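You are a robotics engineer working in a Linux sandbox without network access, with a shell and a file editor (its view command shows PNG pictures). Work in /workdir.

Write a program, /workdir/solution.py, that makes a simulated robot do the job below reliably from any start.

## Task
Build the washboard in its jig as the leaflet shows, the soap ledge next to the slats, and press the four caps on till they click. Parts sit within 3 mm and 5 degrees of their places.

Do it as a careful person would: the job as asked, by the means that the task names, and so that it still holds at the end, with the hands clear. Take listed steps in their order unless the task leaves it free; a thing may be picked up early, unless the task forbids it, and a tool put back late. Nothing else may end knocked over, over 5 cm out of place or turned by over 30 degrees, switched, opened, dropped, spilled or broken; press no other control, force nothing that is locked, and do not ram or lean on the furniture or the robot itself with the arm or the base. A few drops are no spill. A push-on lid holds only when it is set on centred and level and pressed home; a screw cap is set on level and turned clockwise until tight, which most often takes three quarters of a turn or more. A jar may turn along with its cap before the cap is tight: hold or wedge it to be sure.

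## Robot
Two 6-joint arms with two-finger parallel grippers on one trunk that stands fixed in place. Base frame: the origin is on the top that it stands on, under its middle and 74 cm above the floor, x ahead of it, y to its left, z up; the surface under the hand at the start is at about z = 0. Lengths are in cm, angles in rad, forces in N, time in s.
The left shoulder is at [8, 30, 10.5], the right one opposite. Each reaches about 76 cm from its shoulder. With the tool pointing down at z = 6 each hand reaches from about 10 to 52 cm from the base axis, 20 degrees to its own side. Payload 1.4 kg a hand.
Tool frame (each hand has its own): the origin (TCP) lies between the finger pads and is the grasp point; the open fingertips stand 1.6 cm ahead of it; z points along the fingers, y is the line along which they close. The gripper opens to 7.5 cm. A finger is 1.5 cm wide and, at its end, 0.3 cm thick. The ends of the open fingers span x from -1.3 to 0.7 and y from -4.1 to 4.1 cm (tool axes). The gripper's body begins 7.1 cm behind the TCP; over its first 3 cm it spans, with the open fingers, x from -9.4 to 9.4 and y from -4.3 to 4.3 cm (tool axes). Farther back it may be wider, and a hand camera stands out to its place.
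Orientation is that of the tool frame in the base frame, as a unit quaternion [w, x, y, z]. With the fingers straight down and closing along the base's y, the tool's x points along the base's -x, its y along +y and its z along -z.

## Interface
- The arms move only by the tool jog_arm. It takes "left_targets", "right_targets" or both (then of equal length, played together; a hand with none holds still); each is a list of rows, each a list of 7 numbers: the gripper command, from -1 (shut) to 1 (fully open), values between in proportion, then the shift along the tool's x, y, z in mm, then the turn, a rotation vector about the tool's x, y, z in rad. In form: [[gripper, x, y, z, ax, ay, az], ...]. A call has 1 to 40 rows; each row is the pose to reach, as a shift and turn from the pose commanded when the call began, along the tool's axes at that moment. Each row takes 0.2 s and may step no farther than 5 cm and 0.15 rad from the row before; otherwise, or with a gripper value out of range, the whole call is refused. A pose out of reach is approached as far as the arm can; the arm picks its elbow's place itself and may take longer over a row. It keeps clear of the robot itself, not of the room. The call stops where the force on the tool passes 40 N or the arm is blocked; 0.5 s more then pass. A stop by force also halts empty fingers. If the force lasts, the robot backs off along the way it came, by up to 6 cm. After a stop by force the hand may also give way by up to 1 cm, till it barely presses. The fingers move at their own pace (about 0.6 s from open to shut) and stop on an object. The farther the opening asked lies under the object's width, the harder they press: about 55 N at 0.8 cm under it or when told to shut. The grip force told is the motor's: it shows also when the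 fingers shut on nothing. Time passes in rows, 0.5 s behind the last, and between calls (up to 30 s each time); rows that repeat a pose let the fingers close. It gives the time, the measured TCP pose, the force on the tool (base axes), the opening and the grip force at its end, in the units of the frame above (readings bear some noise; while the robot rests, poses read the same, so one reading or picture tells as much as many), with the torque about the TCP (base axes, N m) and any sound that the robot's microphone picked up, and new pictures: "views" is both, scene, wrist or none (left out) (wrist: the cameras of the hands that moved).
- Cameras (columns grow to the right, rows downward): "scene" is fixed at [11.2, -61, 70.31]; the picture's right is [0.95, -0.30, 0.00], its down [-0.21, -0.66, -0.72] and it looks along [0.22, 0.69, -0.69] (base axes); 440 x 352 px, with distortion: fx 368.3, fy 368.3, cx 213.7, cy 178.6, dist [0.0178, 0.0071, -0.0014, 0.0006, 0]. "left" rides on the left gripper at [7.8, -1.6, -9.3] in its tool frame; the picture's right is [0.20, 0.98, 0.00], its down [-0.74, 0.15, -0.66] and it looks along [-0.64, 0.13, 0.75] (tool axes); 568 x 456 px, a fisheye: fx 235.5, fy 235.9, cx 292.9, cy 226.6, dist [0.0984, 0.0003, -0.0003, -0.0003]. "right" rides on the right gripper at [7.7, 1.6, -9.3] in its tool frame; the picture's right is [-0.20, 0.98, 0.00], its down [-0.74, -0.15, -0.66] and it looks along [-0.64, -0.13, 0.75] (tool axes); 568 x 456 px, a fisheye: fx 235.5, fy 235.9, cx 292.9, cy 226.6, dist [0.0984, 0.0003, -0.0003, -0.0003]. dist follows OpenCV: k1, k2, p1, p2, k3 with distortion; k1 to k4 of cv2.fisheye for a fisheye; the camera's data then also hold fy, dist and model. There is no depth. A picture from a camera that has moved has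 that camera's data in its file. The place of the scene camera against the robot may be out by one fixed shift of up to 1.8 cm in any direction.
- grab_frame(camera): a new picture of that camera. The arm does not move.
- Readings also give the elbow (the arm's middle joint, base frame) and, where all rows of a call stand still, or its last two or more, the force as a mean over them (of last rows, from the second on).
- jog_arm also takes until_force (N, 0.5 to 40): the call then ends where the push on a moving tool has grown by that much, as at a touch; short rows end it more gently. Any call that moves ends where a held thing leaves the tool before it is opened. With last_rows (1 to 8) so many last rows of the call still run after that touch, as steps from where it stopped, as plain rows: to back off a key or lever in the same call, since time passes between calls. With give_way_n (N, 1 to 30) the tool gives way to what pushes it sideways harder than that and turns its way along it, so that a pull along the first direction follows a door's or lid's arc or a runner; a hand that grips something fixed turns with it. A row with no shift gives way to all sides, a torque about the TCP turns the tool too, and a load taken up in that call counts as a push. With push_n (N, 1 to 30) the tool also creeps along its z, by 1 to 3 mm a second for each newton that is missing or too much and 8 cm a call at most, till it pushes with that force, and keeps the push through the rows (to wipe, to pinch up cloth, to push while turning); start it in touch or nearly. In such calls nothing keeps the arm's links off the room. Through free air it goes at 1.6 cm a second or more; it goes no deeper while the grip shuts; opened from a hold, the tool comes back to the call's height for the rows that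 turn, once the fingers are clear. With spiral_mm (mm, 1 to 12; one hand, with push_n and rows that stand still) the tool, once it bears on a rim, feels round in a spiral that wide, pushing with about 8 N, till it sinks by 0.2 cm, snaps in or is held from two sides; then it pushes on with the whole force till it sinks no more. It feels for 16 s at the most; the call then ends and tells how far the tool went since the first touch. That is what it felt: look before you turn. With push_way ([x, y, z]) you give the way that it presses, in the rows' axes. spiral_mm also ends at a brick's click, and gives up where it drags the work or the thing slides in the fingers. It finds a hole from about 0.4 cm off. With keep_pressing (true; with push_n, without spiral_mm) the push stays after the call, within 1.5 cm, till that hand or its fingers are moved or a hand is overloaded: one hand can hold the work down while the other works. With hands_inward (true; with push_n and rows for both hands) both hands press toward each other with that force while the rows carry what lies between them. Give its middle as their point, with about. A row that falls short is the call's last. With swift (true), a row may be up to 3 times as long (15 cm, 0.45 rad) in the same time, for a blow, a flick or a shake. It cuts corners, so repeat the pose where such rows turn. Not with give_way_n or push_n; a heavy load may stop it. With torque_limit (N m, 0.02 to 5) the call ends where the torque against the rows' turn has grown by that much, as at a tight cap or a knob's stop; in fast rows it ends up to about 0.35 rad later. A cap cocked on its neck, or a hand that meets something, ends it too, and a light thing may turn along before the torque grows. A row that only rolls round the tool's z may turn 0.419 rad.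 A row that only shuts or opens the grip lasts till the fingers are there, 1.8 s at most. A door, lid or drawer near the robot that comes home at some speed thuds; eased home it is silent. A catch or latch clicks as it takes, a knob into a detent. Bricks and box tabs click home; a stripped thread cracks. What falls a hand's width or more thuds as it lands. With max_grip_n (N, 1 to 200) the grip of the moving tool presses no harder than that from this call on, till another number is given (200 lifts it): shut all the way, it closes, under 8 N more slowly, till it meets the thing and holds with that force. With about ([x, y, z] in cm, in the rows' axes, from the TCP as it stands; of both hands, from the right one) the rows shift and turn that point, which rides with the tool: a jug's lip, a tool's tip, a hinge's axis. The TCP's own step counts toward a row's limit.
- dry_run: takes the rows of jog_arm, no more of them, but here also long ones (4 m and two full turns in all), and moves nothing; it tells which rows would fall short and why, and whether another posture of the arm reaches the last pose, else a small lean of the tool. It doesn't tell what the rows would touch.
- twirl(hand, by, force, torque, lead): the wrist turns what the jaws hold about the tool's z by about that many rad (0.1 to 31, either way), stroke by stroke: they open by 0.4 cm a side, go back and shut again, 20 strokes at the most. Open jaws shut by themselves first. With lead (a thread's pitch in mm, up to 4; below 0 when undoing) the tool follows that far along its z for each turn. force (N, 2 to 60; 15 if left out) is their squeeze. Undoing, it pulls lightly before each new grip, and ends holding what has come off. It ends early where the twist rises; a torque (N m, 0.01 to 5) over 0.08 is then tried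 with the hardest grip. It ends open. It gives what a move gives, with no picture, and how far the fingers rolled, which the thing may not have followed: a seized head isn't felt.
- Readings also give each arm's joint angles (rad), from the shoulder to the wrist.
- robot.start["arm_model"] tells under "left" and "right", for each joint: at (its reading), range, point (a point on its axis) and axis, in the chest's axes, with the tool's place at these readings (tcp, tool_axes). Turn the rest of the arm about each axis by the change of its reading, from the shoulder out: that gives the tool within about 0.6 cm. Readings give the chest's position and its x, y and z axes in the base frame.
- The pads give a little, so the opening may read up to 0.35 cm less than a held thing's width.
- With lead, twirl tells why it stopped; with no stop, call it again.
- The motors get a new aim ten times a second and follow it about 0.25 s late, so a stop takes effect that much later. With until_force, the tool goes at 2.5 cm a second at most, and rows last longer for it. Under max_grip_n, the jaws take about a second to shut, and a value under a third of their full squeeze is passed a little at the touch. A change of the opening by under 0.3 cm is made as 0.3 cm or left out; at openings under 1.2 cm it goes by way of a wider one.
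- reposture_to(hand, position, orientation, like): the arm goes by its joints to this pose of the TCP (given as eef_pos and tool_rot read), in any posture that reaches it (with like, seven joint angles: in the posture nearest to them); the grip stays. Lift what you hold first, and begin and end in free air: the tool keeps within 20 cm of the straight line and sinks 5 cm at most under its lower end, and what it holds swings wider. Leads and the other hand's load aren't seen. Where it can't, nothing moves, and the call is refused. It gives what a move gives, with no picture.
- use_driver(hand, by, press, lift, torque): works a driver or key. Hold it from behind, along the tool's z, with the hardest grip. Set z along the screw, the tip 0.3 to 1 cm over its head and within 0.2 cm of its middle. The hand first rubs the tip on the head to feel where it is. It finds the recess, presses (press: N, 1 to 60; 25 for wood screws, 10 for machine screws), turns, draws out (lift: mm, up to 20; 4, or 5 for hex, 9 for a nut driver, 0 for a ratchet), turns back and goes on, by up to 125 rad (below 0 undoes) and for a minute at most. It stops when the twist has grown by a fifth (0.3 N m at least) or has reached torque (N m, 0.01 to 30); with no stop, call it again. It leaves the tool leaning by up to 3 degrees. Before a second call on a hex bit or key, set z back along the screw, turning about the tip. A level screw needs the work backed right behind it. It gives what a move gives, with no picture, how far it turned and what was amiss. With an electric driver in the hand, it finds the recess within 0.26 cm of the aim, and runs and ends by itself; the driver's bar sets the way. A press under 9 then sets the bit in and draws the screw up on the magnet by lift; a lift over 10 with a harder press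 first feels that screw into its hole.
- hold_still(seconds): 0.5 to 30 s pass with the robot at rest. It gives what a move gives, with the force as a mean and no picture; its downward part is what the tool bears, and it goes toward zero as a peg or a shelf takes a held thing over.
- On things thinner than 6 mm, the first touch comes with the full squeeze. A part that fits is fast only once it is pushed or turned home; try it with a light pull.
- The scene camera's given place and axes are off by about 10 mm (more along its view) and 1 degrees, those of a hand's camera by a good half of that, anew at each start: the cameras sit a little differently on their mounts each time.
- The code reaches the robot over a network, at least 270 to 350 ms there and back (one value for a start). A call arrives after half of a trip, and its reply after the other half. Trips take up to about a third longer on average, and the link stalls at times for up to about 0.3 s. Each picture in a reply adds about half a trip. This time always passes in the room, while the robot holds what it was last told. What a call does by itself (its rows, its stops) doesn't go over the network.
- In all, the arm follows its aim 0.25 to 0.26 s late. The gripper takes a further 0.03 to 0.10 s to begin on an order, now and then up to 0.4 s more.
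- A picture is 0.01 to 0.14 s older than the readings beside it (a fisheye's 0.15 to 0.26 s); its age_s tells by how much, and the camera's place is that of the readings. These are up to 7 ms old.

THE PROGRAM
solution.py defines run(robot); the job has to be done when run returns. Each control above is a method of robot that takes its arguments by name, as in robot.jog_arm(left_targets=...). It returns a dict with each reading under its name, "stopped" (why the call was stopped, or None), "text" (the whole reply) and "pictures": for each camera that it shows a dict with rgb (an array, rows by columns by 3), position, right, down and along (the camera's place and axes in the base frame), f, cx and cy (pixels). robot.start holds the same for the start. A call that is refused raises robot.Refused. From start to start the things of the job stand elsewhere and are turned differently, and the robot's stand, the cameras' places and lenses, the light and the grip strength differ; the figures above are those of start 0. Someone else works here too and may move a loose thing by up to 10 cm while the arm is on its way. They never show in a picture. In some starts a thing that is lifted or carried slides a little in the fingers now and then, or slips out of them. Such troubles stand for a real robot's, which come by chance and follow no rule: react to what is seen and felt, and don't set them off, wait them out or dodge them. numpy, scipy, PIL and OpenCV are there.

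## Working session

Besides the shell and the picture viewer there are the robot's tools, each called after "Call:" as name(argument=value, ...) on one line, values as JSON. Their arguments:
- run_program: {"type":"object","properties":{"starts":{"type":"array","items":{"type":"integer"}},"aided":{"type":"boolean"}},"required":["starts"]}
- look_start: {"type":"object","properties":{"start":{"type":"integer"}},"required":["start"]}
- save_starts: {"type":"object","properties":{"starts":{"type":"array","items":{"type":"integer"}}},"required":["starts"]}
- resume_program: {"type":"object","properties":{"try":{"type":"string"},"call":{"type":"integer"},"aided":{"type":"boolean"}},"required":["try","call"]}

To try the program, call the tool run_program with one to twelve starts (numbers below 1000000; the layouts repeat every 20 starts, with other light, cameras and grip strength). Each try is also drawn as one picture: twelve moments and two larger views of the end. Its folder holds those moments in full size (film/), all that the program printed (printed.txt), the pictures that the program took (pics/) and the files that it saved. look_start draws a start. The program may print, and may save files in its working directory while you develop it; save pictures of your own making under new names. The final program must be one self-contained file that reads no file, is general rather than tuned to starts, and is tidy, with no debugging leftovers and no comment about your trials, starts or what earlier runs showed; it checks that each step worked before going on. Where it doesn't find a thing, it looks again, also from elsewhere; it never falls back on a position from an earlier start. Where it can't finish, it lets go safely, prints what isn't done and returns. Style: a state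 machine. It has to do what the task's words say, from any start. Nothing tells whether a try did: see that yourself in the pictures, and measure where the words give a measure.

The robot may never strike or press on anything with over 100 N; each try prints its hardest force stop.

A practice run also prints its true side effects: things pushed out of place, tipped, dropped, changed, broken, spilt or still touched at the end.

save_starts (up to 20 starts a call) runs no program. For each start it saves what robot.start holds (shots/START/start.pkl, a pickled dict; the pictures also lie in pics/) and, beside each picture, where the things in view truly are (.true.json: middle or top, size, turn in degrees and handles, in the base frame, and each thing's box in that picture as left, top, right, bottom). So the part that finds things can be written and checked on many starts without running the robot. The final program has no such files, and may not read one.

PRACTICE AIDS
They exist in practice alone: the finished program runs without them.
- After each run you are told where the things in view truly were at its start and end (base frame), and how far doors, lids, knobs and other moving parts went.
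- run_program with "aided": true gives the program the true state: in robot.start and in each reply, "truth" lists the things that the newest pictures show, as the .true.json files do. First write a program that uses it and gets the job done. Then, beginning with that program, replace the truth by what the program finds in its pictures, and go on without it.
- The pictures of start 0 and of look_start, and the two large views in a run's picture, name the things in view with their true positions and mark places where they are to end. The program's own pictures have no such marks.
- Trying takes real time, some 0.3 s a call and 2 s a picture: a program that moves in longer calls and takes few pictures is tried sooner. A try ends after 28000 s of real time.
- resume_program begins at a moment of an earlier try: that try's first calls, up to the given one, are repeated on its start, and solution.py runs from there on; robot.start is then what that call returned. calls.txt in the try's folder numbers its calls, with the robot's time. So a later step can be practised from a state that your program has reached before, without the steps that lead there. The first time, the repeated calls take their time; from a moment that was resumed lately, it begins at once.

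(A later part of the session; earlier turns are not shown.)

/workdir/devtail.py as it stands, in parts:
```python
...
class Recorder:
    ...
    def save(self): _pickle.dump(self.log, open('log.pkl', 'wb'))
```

View /workdir/v/final_caps.png

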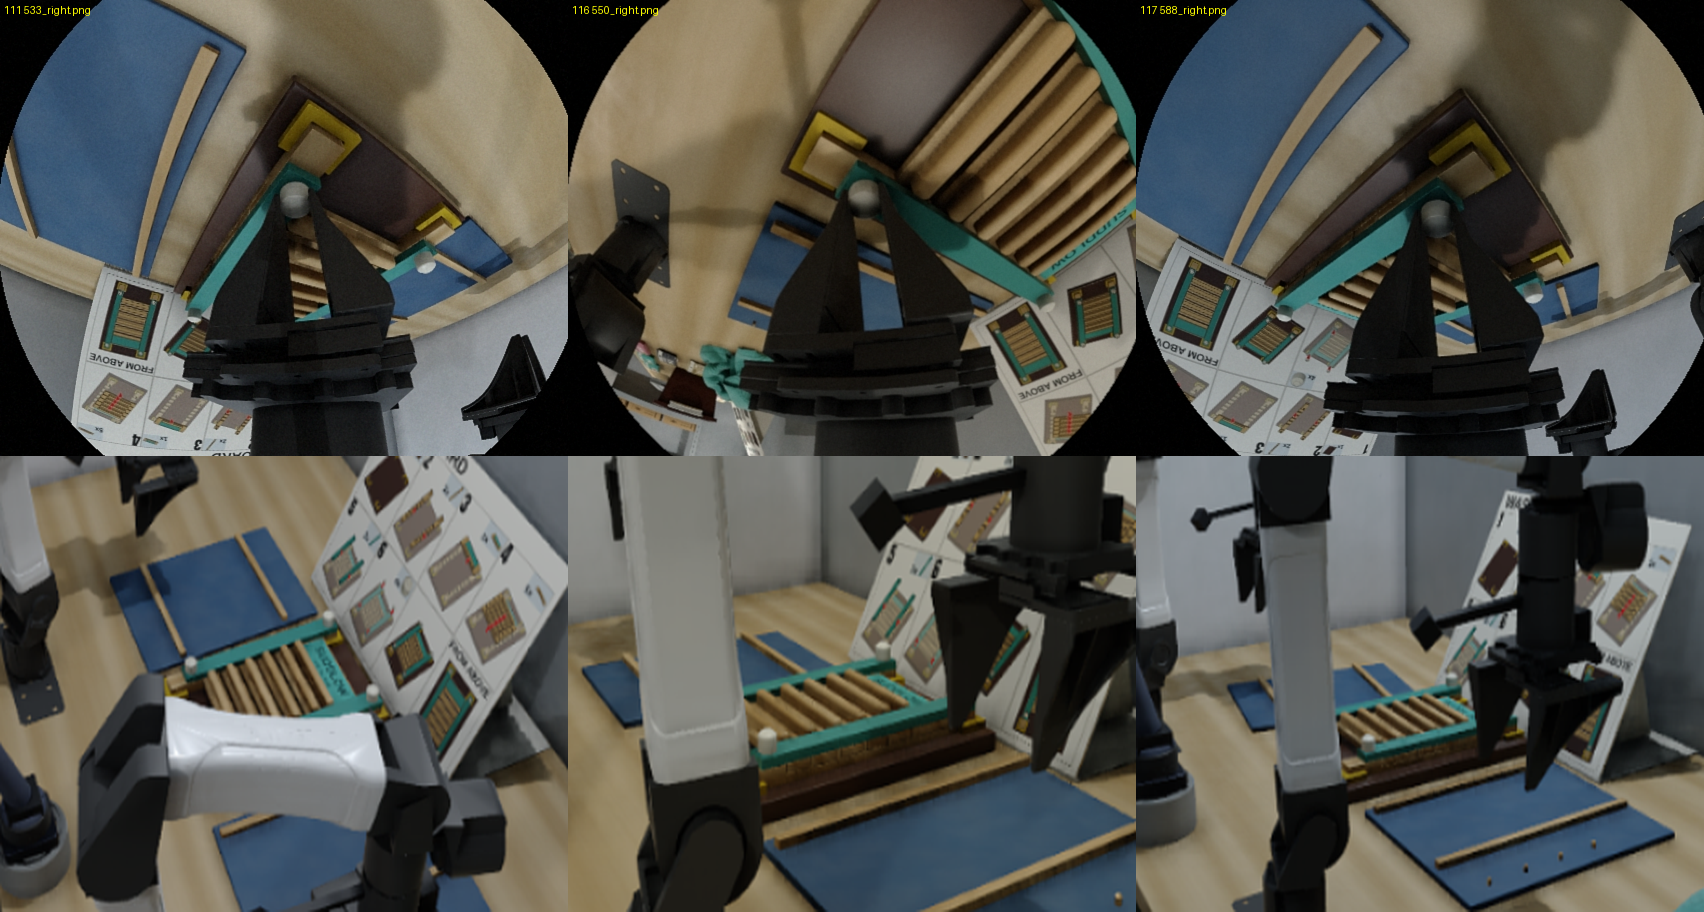

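```bash
cd /workdir && python - <<'E'
from PIL import Image, ImageDraw
import glob
fs=sorted(glob.glob('runs/050_start116/pics/*_right.png'))
pick=[fs[i] for i in (-2,-3,-4,-5,-12,-13)]
out=Image.new('RGB',(568*3,456*2))
for i,f in enumerate(pick):
    im=Image.open(f).convert('RGB'); ImageDraw.Draw(im).text((4,4),f[-13:],fill='yellow')
    out.paste(im,(568*(i%3),456*(i//3)))
out.save('v/final_caps2.png')
E
for s in 111 116 117; do echo "## $s"; tail -125 runs/050_start$s/calls.txt | awk '{printf "%s", ($4=="grab_frame"?"L":($4=="jog_arm"?".":"?"))} END{print ""}'; done
```

```text
## 111
L.L..L.L.L.L...L..L..L.L..L..L.L..L.L..L...........L...L.L..L..L.L..L........L..L.L..L.L.L..L.......L..L.L..L.L.L..L.........
## 116
L.L.L.L.L...L...L.L..L..L.L..L..L.L..L.....L..L.L.L..L..L.L..L.L..L.........L..L.L..L.L.L..L........L..L.L..L.L.L..L.........
## 117
....L...L.L..L..L.L.L..L.........L..L.L..L.L.L..L.......L...L.L..L..L.L.L.L...L.L..L.L..L.L.L.L.L...L.L..L.L..L.L.L..L.......
```

View /workdir/v/final_caps2.png

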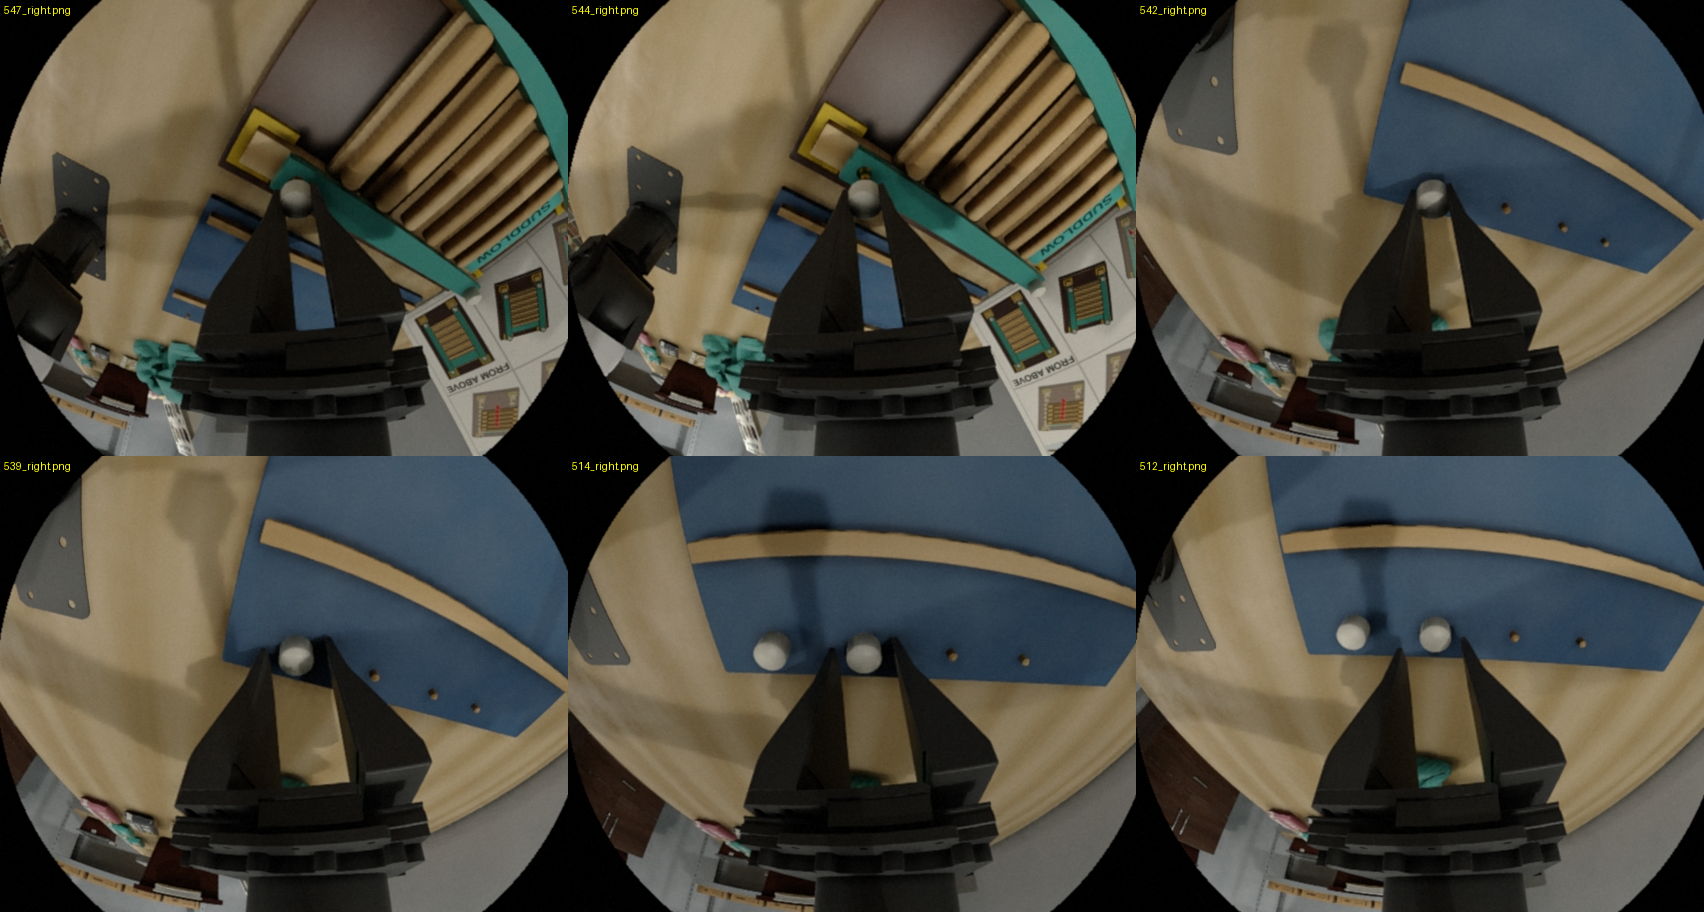

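```bash
cd /workdir && python - <<'E'
from PIL import Image, ImageDraw
import glob
fs=sorted(glob.glob('runs/050_start116/pics/*_right.png'))
pick=[fs[i] for i in (-8,-9,-10,-15,-16)]+[sorted(glob.glob('runs/050_start116/film/*.png'))[-2]]
out=Image.new('RGB',(568*3,456*2))
for i,f in enumerate(pick):
    im=Image.open(f).convert('RGB').resize((568,456),Image.LANCZOS); ImageDraw.Draw(im).text((4,4),f[-13:],fill='yellow')
    out.paste(im,(568*(i%3),456*(i//3)))
out.save('v/final_caps3.png')
E
```

```text
(no output)
```

View /workdir/v/final_caps3.png

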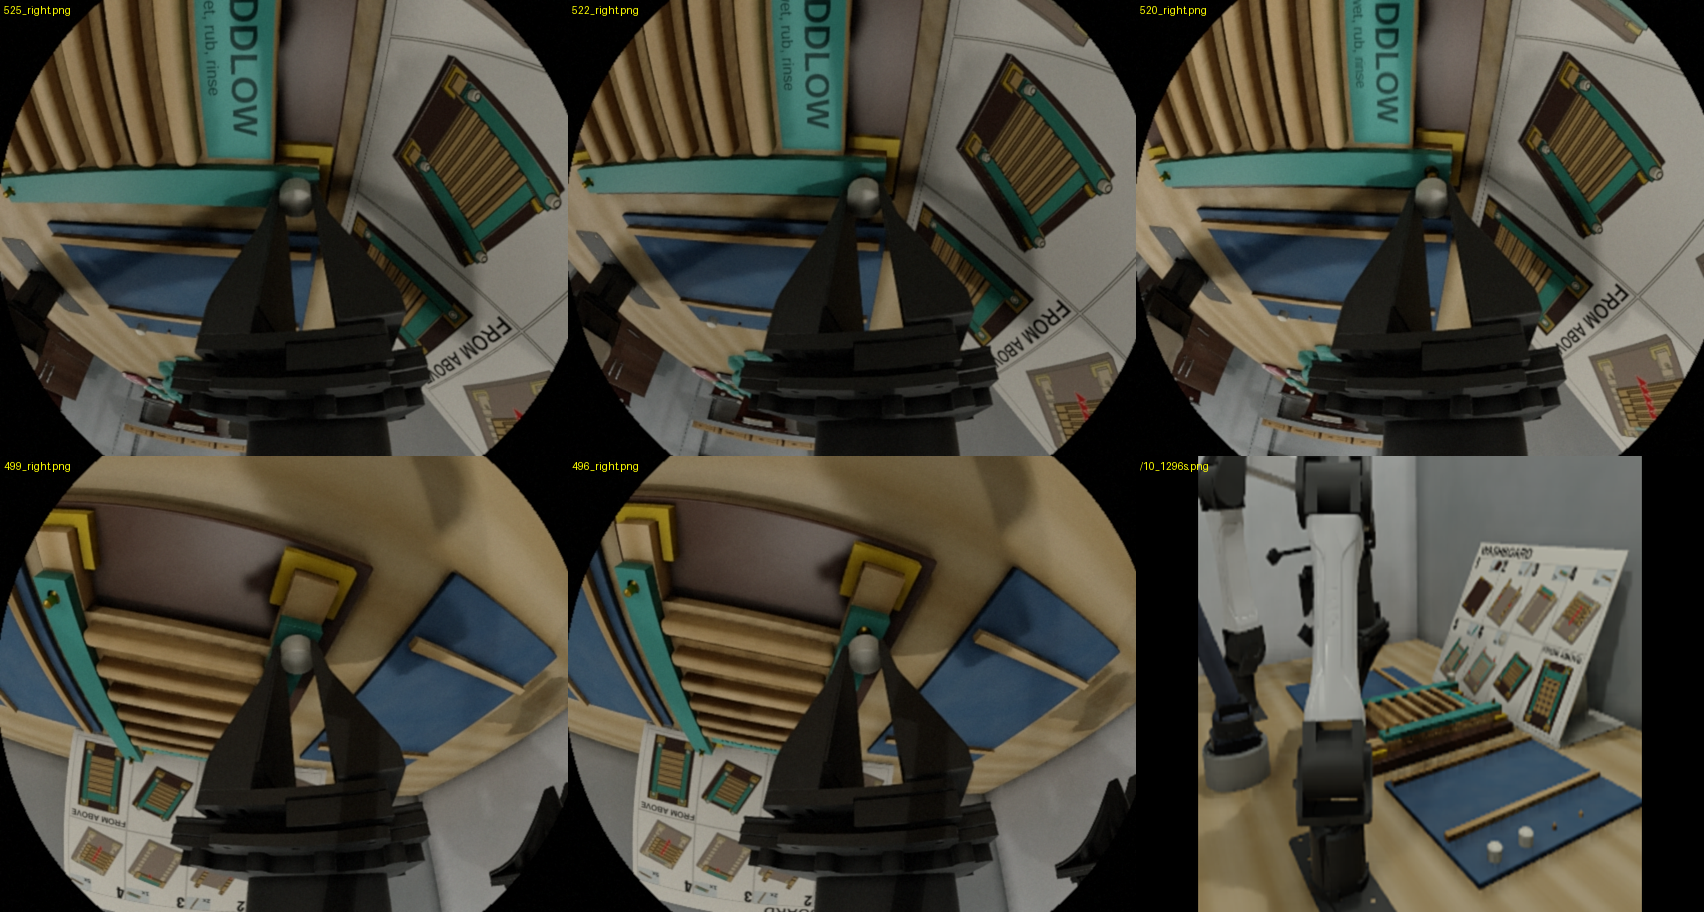

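Call:
run_program(starts=[119,120,121,122,123,124,125,126], aided=false)

```text
start 119: the program ran to its end; ended at 1635 s after 562 calls; force stops 0; side effects: none; picture: runs/051_start119/film.png
truly, at the start (base frame, cm): notched stile middle [36.1, 28.1, 3.3], turned -83.0 degrees; cover strip middle [35.5, 33.2, 2.1], turned -83.0 degrees; notched stile middle [37.4, 17.7, 3.3], turned -83.0 degrees; cover strip middle [36.8, 22.9, 2.1], turned -83.0 degrees; ribbed slat middle [26.2, -25.0, 2.4], turned -90.0 degrees; ribbed slat middle [30.6, -25.0, 2.4], turned -90.0 degrees; ribbed slat middle [35.0, -25.0, 2.4], turned -90.0 degrees; ribbed slat middle [39.4, -25.0, 2.4], turned -90.0 degrees; ribbed slat middle [43.8, -25.0, 2.4], turned -90.0 degrees; name board middle [50.1, -25.0, 2.4], turned -90.0 degrees; stud cap middle [27.8, -37.8, 1.6], turned 90.0 degrees; stud cap middle [32.8, -37.8, 1.6], turned 90.0 degrees; stud cap middle [37.8, -37.8, 1.6], turned 90.0 degrees; stud cap middle [47.2, -40.8, 0.9], turned -10.0 degrees; slat board middle [38.8, -28.0, 0.8], turned -90.0 degrees; stile board middle [36.4, 25.5, 0.8], turned -83.0 degrees
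truly, at the end (base frame, cm): notched stile middle [38.5, 5.3, 3.5], turned -90.0 degrees; cover strip middle [39.8, 5.3, 3.9], turned -90.0 degrees; notched stile middle [38.5, -9.3, 3.5], turned -90.0 degrees; cover strip middle [39.7, -9.4, 3.9], turned -90.0 degrees; ribbed slat middle [30.8, -2.0, 3.4], turned -90.0 degrees; ribbed slat middle [33.8, -2.0, 3.4], turned -90.0 degrees; ribbed slat middle [42.8, -2.0, 3.4], turned -90.0 degrees; ribbed slat middle [39.8, -2.0, 3.4], turned -90.0 degrees; ribbed slat middle [36.9, -2.0, 3.4], turned -90.0 degrees; name board middle [47.3, -2.0, 3.4], turned -90.0 degrees; stud cap middle [51.3, 5.3, 5.1], turned 92.0 degrees; stud cap middle [51.3, -9.3, 5.1], turned 84.0 degrees; stud cap middle [28.1, 5.3, 5.1], turned 89.0 degrees; stud cap middle [28.1, -9.3, 5.1], turned -30.0 degrees; slat board middle [38.8, -27.9, 0.8], turned -90.0 degrees; stile board middle [36.4, 25.5, 0.8], turned -83.0 degrees
the left stile, carry: stopped in row 10 (left hand): the held thing left the tool; the commanded pose is now the measured one
The washboard is built.

start 120: the program ran to its end; ended at 1393 s after 480 calls; force stops 0; side effects: none; picture: runs/051_start120/film.png
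truly, at the start (base frame, cm): notched stile middle [33.6, 33.1, 3.3], turned -87.0 degrees; cover strip middle [38.1, 37.3, 2.1], turned -88.0 degrees; notched stile middle [38.7, 21.7, 3.3], turned -88.0 degrees; cover strip middle [38.5, 26.9, 2.1], turned -88.0 degrees; ribbed slat middle [26.2, -20.0, 2.4], turned -90.0 degrees; ribbed slat middle [30.6, -20.0, 2.4], turned -90.0 degrees; ribbed slat middle [35.0, -20.0, 2.4], turned -90.0 degrees; ribbed slat middle [39.4, -20.0, 2.4], turned -90.0 degrees; ribbed slat middle [43.8, -20.0, 2.4], turned -90.0 degrees; name board middle [50.1, -20.0, 2.4], turned -90.0 degrees; stud cap middle [27.8, -32.8, 1.6], turned 90.0 degrees; stud cap middle [32.8, -32.8, 1.6], turned 90.0 degrees; stud cap middle [41.0, -33.9, 1.6], turned 92.0 degrees; stud cap middle [44.9, -32.8, 1.6], turned 86.0 degrees; stile board middle [38.4, 29.5, 0.8], turned -88.0 degrees; slat board middle [38.8, -23.0, 0.8], turned -90.0 degrees
truly, at the end (base frame, cm): notched stile middle [38.5, 10.3, 3.5], turned -90.0 degrees; cover strip middle [39.7, -4.3, 3.9], turned -90.0 degrees; notched stile middle [38.5, -4.3, 3.5], turned -90.0 degrees; cover strip middle [39.8, 10.3, 3.9], turned -90.0 degrees; ribbed slat middle [30.8, 3.0, 3.4], turned -90.0 degrees; ribbed slat middle [33.8, 3.0, 3.4], turned -90.0 degrees; ribbed slat middle [39.8, 3.0, 3.4], turned -90.0 degrees; ribbed slat middle [42.8, 3.0, 3.4], turned -90.0 degrees; ribbed slat middle [36.8, 3.0, 3.4], turned -90.0 degrees; name board middle [47.3, 3.0, 3.4], turned -90.0 degrees; stud cap middle [51.3, 10.3, 5.1], turned 89.0 degrees; stud cap middle [28.1, -4.3, 5.1], turned 89.0 degrees; stud cap middle [51.3, -4.3, 5.1], turned 85.0 degrees; stile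 board middle [38.4, 29.5, 0.8], turned -88.0 degrees; slat board middle [38.8, -23.0, 0.8], turned -90.0 degrees; teal t-shirt middle [32.2, -59.9, 3.5], its own corners (two of the hem, then the upper outer ends) [[34.7, -65.9, 0.1], [29.9, -60.8, 0.1], [33.3, -49.3, 0.1], [36.1, -57.5, 0.1]], the middle of its top edge [34.3, -58.3, 7.7], 17% lying open
The washboard is built.

start 121: the program ran to its end; ended at 1473 s after 518 calls; force stops 0; side effects: none; picture: runs/051_start121/film.png
truly, at the start (base frame, cm): notched stile middle [36.2, 20.9, 3.3], turned -93.0 degrees; cover strip middle [36.5, 26.0, 2.1], turned -93.0 degrees; notched stile middle [35.6, 10.5, 3.3], turned -93.0 degrees; cover strip middle [35.9, 15.7, 2.1], turned -93.0 degrees; ribbed slat middle [25.5, -28.9, 2.4], turned -93.0 degrees; ribbed slat middle [29.9, -29.1, 2.4], turned -93.0 degrees; ribbed slat middle [34.3, -29.4, 2.4], turned -93.0 degrees; ribbed slat middle [38.7, -29.6, 2.4], turned -93.0 degrees; ribbed slat middle [43.1, -29.8, 2.4], turned -93.0 degrees; name board middle [49.4, -30.2, 2.4], turned -93.0 degrees; stud cap middle [26.5, -41.8, 1.6], turned 87.0 degrees; stud cap middle [31.5, -42.0, 1.6], turned 87.0 degrees; stud cap middle [35.5, -41.2, 1.6], turned -38.0 degrees; stud cap middle [44.3, -49.6, 0.9], turned 143.0 degrees; stile board middle [36.1, 18.3, 0.8], turned -93.0 degrees; teal t-shirt middle [32.2, -69.9, 3.5], its own corners (two of the hem, then the upper outer ends) [[34.7, -75.9, 0.1], [29.9, -70.8, 0.1], [33.3, -59.3, 0.1], [36.1, -67.5, 0.1]], the middle of its top edge [34.3, -68.3, 7.7], 17% lying open
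truly, at the end (base frame, cm): notched stile middle [38.5, 0.3, 3.5], turned -90.0 degrees; cover strip middle [39.8, 0.3, 3.9], turned -90.0 degrees; notched stile middle [38.5, -14.3, 3.5], turned -90.0 degrees; cover strip middle [39.7, -14.3, 3.9], turned -90.0 degrees; ribbed slat middle [30.9, -7.0, 3.4], turned -90.0 degrees; ribbed slat middle [33.9, -7.1, 3.4], turned -90.0 degrees; ribbed slat middle [39.9, -7.0, 3.4], turned -90.0 degrees; ribbed slat middle [42.8, -7.0, 3.4], turned -90.0 degrees; ribbed slat middle [36.9, -7.1, 3.4], turned -90.0 degrees; name board middle [47.3, -7.0, 3.4], turned -90.0 degrees; stud cap middle [51.3, -14.3, 5.1], turned 87.0 degrees; stud cap middle [51.3, 0.3, 5.1], turned 87.0 degrees; stud cap middle [28.1, 0.3, 5.1], turned -39.0 degrees; stud cap middle [28.1, -14.3, 5.1], turned 86.0 degrees; slat board middle [38.0, -32.6, 0.8], turned -93.0 degrees; stile board middle [36.1, 18.3, 0.8], turned -93.0 degrees
The washboard is built.

start 122: the program ran to its end; ended at 1575 s after 553 calls; force stops 0; side effects: none; picture: runs/051_start122/film.png
truly, at the start (base frame, cm): notched stile middle [27.5, 23.7, 3.3], turned 86.0 degrees; cover strip middle [36.9, 28.7, 2.1], turned -90.0 degrees; notched stile middle [36.9, 13.1, 3.3], turned -90.0 degrees; cover strip middle [36.9, 18.3, 2.1], turned -90.0 degrees; ribbed slat middle [26.2, -30.0, 2.4], turned -90.0 degrees; ribbed slat middle [30.6, -30.0, 2.4], turned -90.0 degrees; ribbed slat middle [35.0, -30.0, 2.4], turned -90.0 degrees; ribbed slat middle [39.4, -30.0, 2.4], turned -90.0 degrees; ribbed slat middle [43.8, -30.0, 2.4], turned -90.0 degrees; name board middle [50.1, -30.0, 2.4], turned -90.0 degrees; stud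 cap middle [27.8, -42.8, 1.6], turned 90.0 degrees; stud cap middle [32.8, -42.8, 1.6], turned 90.0 degrees; stud cap middle [37.8, -42.8, 1.6], turned 90.0 degrees; stud cap middle [42.8, -42.8, 1.6], turned 90.0 degrees; slat board middle [38.8, -33.0, 0.8], turned -90.0 degrees; stile board middle [36.9, 20.9, 0.8], turned -90.0 degrees
truly, at the end (base frame, cm): notched stile middle [38.5, 0.3, 3.5], turned -90.0 degrees; cover strip middle [39.7, 0.3, 3.9], turned -90.0 degrees; notched stile middle [38.5, -14.3, 3.5], turned -90.0 degrees; cover strip middle [39.7, -14.4, 3.9], turned -90.0 degrees; ribbed slat middle [30.8, -7.0, 3.4], turned -90.0 degrees; ribbed slat middle [36.9, -7.0, 3.4], turned -90.0 degrees; ribbed slat middle [42.8, -7.0, 3.4], turned -90.0 degrees; ribbed slat middle [39.9, -7.0, 3.4], turned -90.0 degrees; ribbed slat middle [33.8, -6.9, 3.4], turned -90.0 degrees; name board middle [47.3, -7.0, 3.4], turned -90.0 degrees; stud cap middle [28.1, -14.3, 5.1], turned 89.0 degrees; stud cap middle [28.1, 0.3, 5.1], turned 89.0 degrees; stud cap middle [51.3, 0.3, 5.1], turned 90.0 degrees; stud cap middle [51.3, -14.3, 5.1], turned 87.0 degrees; slat board middle [38.8, -33.0, 0.8], turned -90.0 degrees; stile board middle [36.9, 20.9, 0.8], turned -90.0 degrees
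the right strip, check: the part does not sit
The washboard is built.

start 123: the program ran to its end; ended at 1372 s after 481 calls; force stops 0; side effects: none; picture: runs/051_start123/film.png
truly, at the start (base frame, cm): notched stile middle [35.5, 28.6, 3.3], turned -88.0 degrees; cover strip middle [35.4, 33.8, 2.1], turned -88.0 degrees; notched stile middle [35.9, 18.2, 3.3], turned -88.0 degrees; cover strip middle [35.7, 23.4, 2.1], turned -88.0 degrees; ribbed slat middle [25.8, -24.8, 2.4], turned -91.0 degrees; ribbed slat middle [30.2, -24.8, 2.4], turned -91.0 degrees; ribbed slat middle [34.6, -24.9, 2.4], turned -91.0 degrees; ribbed slat middle [39.0, -25.0, 2.4], turned -91.0 degrees; ribbed slat middle [43.4, -25.0, 2.4], turned -91.0 degrees; name board middle [49.7, -25.1, 2.4], turned -91.0 degrees; stud cap middle [28.4, -36.3, 1.6], turned -147.0 degrees; stud cap middle [32.2, -37.7, 1.6], turned 89.0 degrees; stud cap middle [37.2, -37.7, 1.6], turned 89.0 degrees; stud cap middle [44.4, -38.9, 1.6], turned 22.0 degrees; slat board middle [38.4, -28.0, 0.8], turned -91.0 degrees; stile board middle [35.6, 26.0, 0.8], turned -88.0 degrees
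truly, at the end (base frame, cm): notched stile middle [38.5, 5.3, 3.5], turned -90.0 degrees; cover strip middle [39.7, 5.3, 3.9], turned -90.0 degrees; notched stile middle [38.5, -9.3, 3.5], turned -90.0 degrees; cover strip middle [39.8, -9.4, 3.9], turned -90.0 degrees; ribbed slat middle [30.8, -1.9, 3.4], turned -90.0 degrees; ribbed slat middle [39.8, -1.9, 3.4], turned -90.0 degrees; ribbed slat middle [42.8, -1.9, 3.4], turned -90.0 degrees; ribbed slat middle [36.8, -1.9, 3.4], turned -90.0 degrees; ribbed slat middle [33.8, -1.9, 3.4], turned -90.0 degrees; name board middle [47.3, -2.0, 3.4], turned -90.0 degrees; stud cap middle [51.3, 5.3, 5.1], turned -150.0 degrees; stud cap middle [28.1, -9.3, 5.1], turned 87.0 degrees; stud cap middle [28.1, 5.4, 5.1], turned 88.0 degrees; stud cap middle [51.3, -9.3, 5.1], turned 22.0 degrees; stile board middle [35.6, 26.0, 0.8], turned -88.0 degrees; slat board middle [38.4, -28.0, 0.8], turned -91.0 degrees
The washboard is built.

start 124: the program ran to its end; ended at 1250 s after 429 calls; force stops 0; side effects: none; picture: runs/051_start124/film.png
truly, at the start (base frame, cm): notched stile middle [32.9, 14.2, 3.3], turned -87.0 degrees; cover strip middle [32.6, 19.4, 2.1], turned -87.0 degrees; notched stile middle [23.1, 1.8, 3.2], turned -89.0 degrees; cover strip middle [33.2, 9.0, 2.1], turned -87.0 degrees; ribbed slat middle [21.2, -35.0, 2.4], turned -90.0 degrees; ribbed slat middle [25.6, -35.0, 2.4], turned -90.0 degrees; ribbed slat middle [30.0, -35.0, 2.4], turned -90.0 degrees; ribbed slat middle [34.4, -35.0, 2.4], turned -90.0 degrees; ribbed slat middle [38.8, -35.0, 2.4], turned -90.0 degrees; name board middle [45.1, -35.0, 2.4], turned -90.0 degrees; stud cap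 middle [22.8, -47.8, 1.6], turned 90.0 degrees; stud cap middle [29.2, -46.5, 1.6], turned 140.0 degrees; stud cap middle [32.8, -47.8, 1.6], turned 90.0 degrees; stud cap middle [39.2, -49.3, 1.6], turned 67.0 degrees; teal t-shirt middle [27.2, -74.9, 3.5], its own corners (two of the hem, then the upper outer ends) [[29.7, -80.9, 0.1], [24.9, -75.8, 0.1], [28.3, -64.3, 0.1], [31.1, -72.5, 0.1]], the middle of its top edge [29.3, -73.3, 7.7], 17% lying open; stile board middle [33.0, 11.6, 0.8], turned -87.0 degrees
truly, at the end (base frame, cm): notched stile middle [33.5, -4.7, 3.5], turned -90.0 degrees; cover strip middle [34.7, -4.7, 3.9], turned -90.0 degrees; notched stile middle [33.5, -19.4, 3.5], turned -90.0 degrees; cover strip middle [34.8, -19.3, 3.9], turned -90.0 degrees; ribbed slat middle [25.8, -12.0, 3.4], turned -90.0 degrees; ribbed slat middle [28.8, -12.0, 3.4], turned -90.0 degrees; ribbed slat middle [31.8, -12.1, 3.4], turned -90.0 degrees; ribbed slat middle [34.8, -12.0, 3.4], turned -90.0 degrees; ribbed slat middle [37.8, -12.0, 3.4], turned -90.0 degrees; name board middle [42.3, -12.0, 3.4], turned -90.0 degrees; stud cap middle [23.1, -19.3, 5.1], turned 89.0 degrees; stud cap middle [23.1, -4.7, 5.1], turned 138.0 degrees; stud cap middle [46.3, -4.7, 5.1], turned 91.0 degrees; stud cap middle [46.3, -19.4, 5.1], turned 65.0 degrees; slat board middle [33.8, -38.0, 0.8], turned -90.0 degrees; stile board middle [33.0, 11.6, 0.8], turned -87.0 degrees
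The washboard is built.

start 125: the program ran to its end; ended at 1358 s after 474 calls; force stops 0; side effects: none; picture: runs/051_start125/film.png
truly, at the start (base frame, cm): notched stile middle [36.3, 21.2, 3.3], turned -79.0 degrees; cover strip middle [35.3, 26.3, 2.1], turned -79.0 degrees; notched stile middle [38.2, 11.0, 3.3], turned -79.0 degrees; cover strip middle [37.2, 16.1, 2.1], turned -79.0 degrees; ribbed slat middle [25.8, -29.1, 2.4], turned -92.0 degrees; ribbed slat middle [30.2, -29.3, 2.4], turned -92.0 degrees; ribbed slat middle [34.6, -29.4, 2.4], turned -92.0 degrees; ribbed slat middle [39.0, -29.5, 2.4], turned -92.0 degrees; ribbed slat middle [43.4, -29.6, 2.4], turned -92.0 degrees; name board middle [49.7, -29.8, 2.4], turned -92.0 degrees; stud cap middle [27.1, -42.0, 1.6], turned 88.0 degrees; stud cap middle [32.8, -40.7, 1.6], turned 51.0 degrees; stud cap middle [37.1, -42.2, 1.6], turned 88.0 degrees; stud cap middle [46.8, -42.6, 1.6], turned -101.0 degrees; slat board middle [38.3, -32.5, 0.8], turned -92.0 degrees; stile board middle [36.7, 18.7, 0.8], turned -79.0 degrees
truly, at the end (base frame, cm): notched stile middle [38.5, 0.3, 3.5], turned -90.0 degrees; cover strip middle [39.7, 0.3, 3.9], turned -90.0 degrees; notched stile middle [38.5, -14.3, 3.5], turned -90.0 degrees; cover strip middle [39.7, -14.4, 3.9], turned -90.0 degrees; ribbed slat middle [30.8, -7.0, 3.4], turned -90.0 degrees; ribbed slat middle [36.8, -7.1, 3.4], turned -90.0 degrees; ribbed slat middle [42.8, -6.9, 3.4], turned -90.0 degrees; ribbed slat middle [39.8, -6.9, 3.4], turned -90.0 degrees; ribbed slat middle [33.8, -7.0, 3.4], turned -90.0 degrees; name board middle [47.2, -7.0, 3.4], turned -90.0 degrees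; stud cap middle [28.1, -14.4, 5.1], turned 88.0 degrees; stud cap middle [51.3, -14.3, 5.1], turned 45.0 degrees; stud cap middle [28.1, 0.3, 5.1], turned 96.0 degrees; stud cap middle [51.3, 0.3, 5.1], turned -102.0 degrees; slat board middle [38.3, -32.5, 0.8], turned -92.0 degrees; stile board middle [36.7, 18.7, 0.8], turned -79.0 degrees
The washboard is built.

start 126: the program ran to its end; ended at 1384 s after 475 calls; force stops 0; side effects: none; picture: runs/051_start126/film.png
truly, at the start (base frame, cm): notched stile middle [30.4, 26.0, 3.3], turned -86.0 degrees; cover strip middle [30.0, 31.2, 2.1], turned -86.0 degrees; notched stile middle [31.1, 15.7, 3.3], turned -86.0 degrees; cover strip middle [30.8, 20.9, 2.1], turned -86.0 degrees; ribbed slat middle [21.2, -25.0, 2.4], turned -90.0 degrees; ribbed slat middle [25.6, -25.0, 2.4], turned -90.0 degrees; ribbed slat middle [30.0, -25.0, 2.4], turned -90.0 degrees; ribbed slat middle [34.4, -25.0, 2.4], turned -90.0 degrees; ribbed slat middle [38.8, -25.0, 2.4], turned -90.0 degrees; name board middle [45.1, -25.0, 2.4], turned -90.0 degrees; stud cap middle [21.1, -36.6, 1.6], turned -89.0 degrees; stud cap middle [27.8, -37.8, 1.6], turned 90.0 degrees; stud cap middle [32.8, -37.8, 1.6], turned 90.0 degrees; stud cap middle [40.9, -37.2, 1.6], turned -115.0 degrees; slat board middle [33.8, -28.0, 0.8], turned -90.0 degrees; stile board middle [30.6, 23.4, 0.8], turned -86.0 degrees
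truly, at the end (base frame, cm): notched stile middle [33.5, 5.3, 3.5], turned -90.0 degrees; cover strip middle [34.7, 5.3, 3.9], turned -90.0 degrees; notched stile middle [33.5, -9.3, 3.5], turned -90.0 degrees; cover strip middle [34.8, -9.4, 3.9], turned -90.0 degrees; ribbed slat middle [25.9, -1.9, 3.4], turned -90.0 degrees; ribbed slat middle [28.9, -1.9, 3.4], turned -90.0 degrees; ribbed slat middle [31.9, -1.9, 3.4], turned -90.0 degrees; ribbed slat middle [37.9, -1.9, 3.4], turned -90.0 degrees; ribbed slat middle [34.9, -1.9, 3.4], turned -90.0 degrees; name board middle [42.3, -2.0, 3.4], turned -90.0 degrees; stud cap middle [23.1, -9.3, 5.1], turned -89.0 degrees; stud cap middle [46.3, -9.3, 5.1], turned 91.0 degrees; stud cap middle [23.1, 5.3, 5.1], turned 88.0 degrees; stud cap middle [46.3, 5.3, 5.1], turned -117.0 degrees; slat board middle [33.8, -28.0, 0.8], turned -90.0 degrees; stile board middle [30.6, 23.4, 0.8], turned -86.0 degrees
The washboard is built.
```

```bash
cd /workdir && python - <<'E'
from PIL import Image, ImageDraw
import glob
fs=sorted(glob.glob('runs/051_start120/pics/*_right.png'))
pick=[fs[-1],fs[-3],sorted(glob.glob('runs/051_start120/film/*.png'))[-1]]
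out=Image.new('RGB',(568*3,456))
for i,f in enumerate(pick):
    im=Image.open(f).convert('RGB').resize((568,456),Image.LANCZOS); ImageDraw.Draw(im).text((4,4),f[-13:],fill='yellow')
    out.paste(im,(568*i,0))
out.save('v/final_caps4.png')
fs=sorted(glob.glob('runs/051_start122/pics/*.png'))
fs=[f for f in fs if 375<int(f.split('/')[-1][:3])<480]
print(len(fs))
w,h=240,193
out=Image.new('RGB',(w*8,h*((len(fs)+7)//8)))
for i,f in enumerate(fs):
    im=Image.open(f).convert('RGB').resize((w,h),Image.LANCZOS); ImageDraw.Draw(im).text((2,2),f.split('/')[-1][:-4],fill='yellow')
    out.paste(im,(w*(i%8),h*(i//8)))
out.save('v/final_122.png')
E
tail -110 runs/051_start120/calls.txt | awk '{printf "%s", ($4=="grab_frame"?"L":($4=="jog_arm"?".":"?"))} END{print ""}'; cmp solution.py runs/051_start126/solution.py && echo "solution.py is the version that ran"
```

```text
40
L..L.L..L.L.L..L.......L...L.L..L..L.L.L..L..........L...L.L.L..L.L.L.L..L.........L..L.L.L..L.L.L..L.........
solution.py is the version that ran
```

View /workdir/v/final_caps4.png

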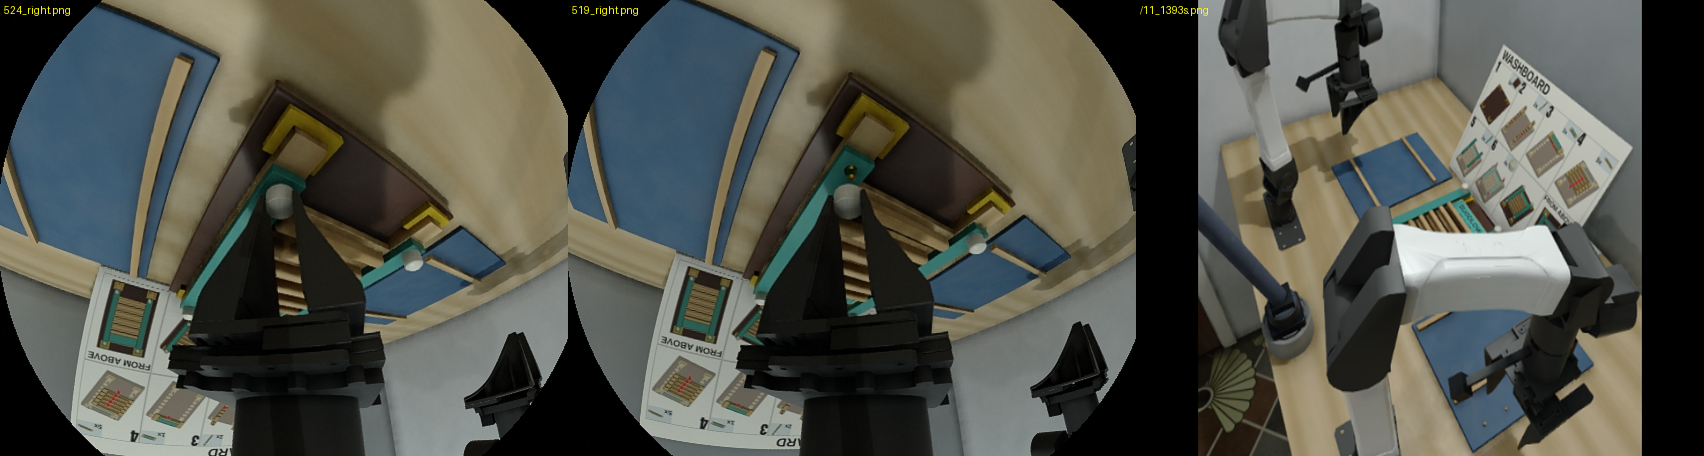

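View /workdir/v/final_122.png

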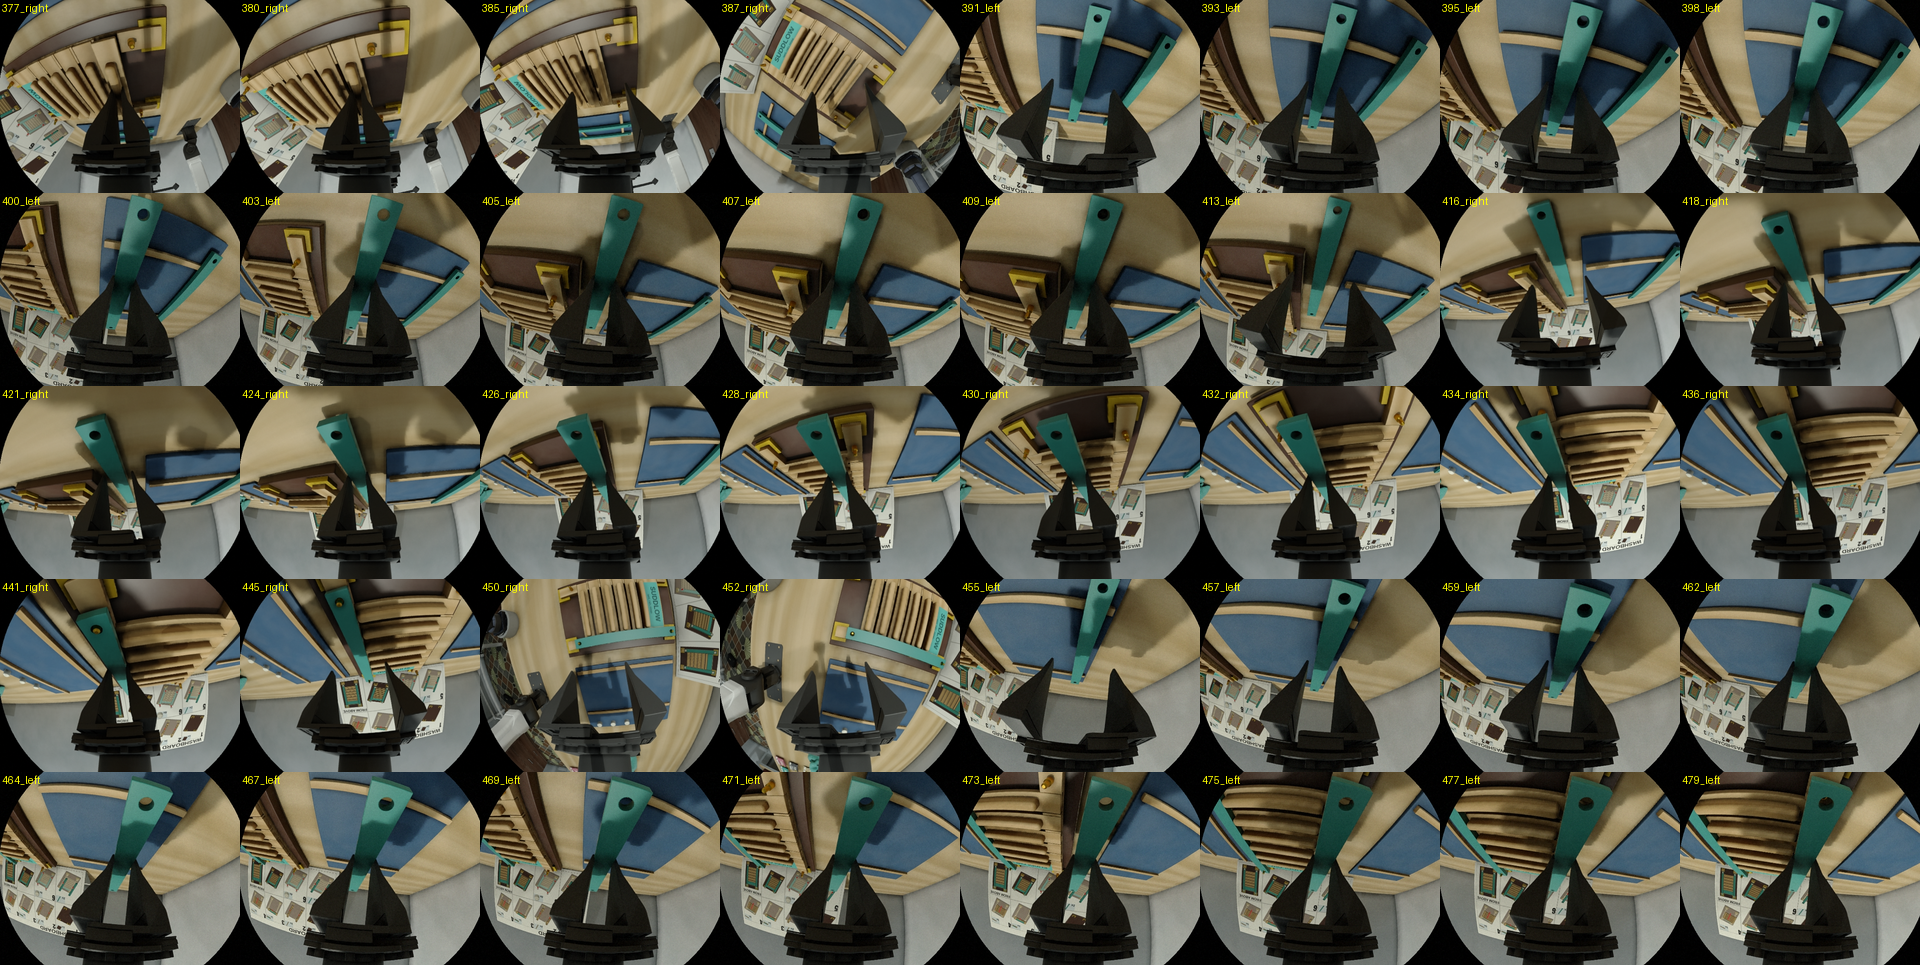

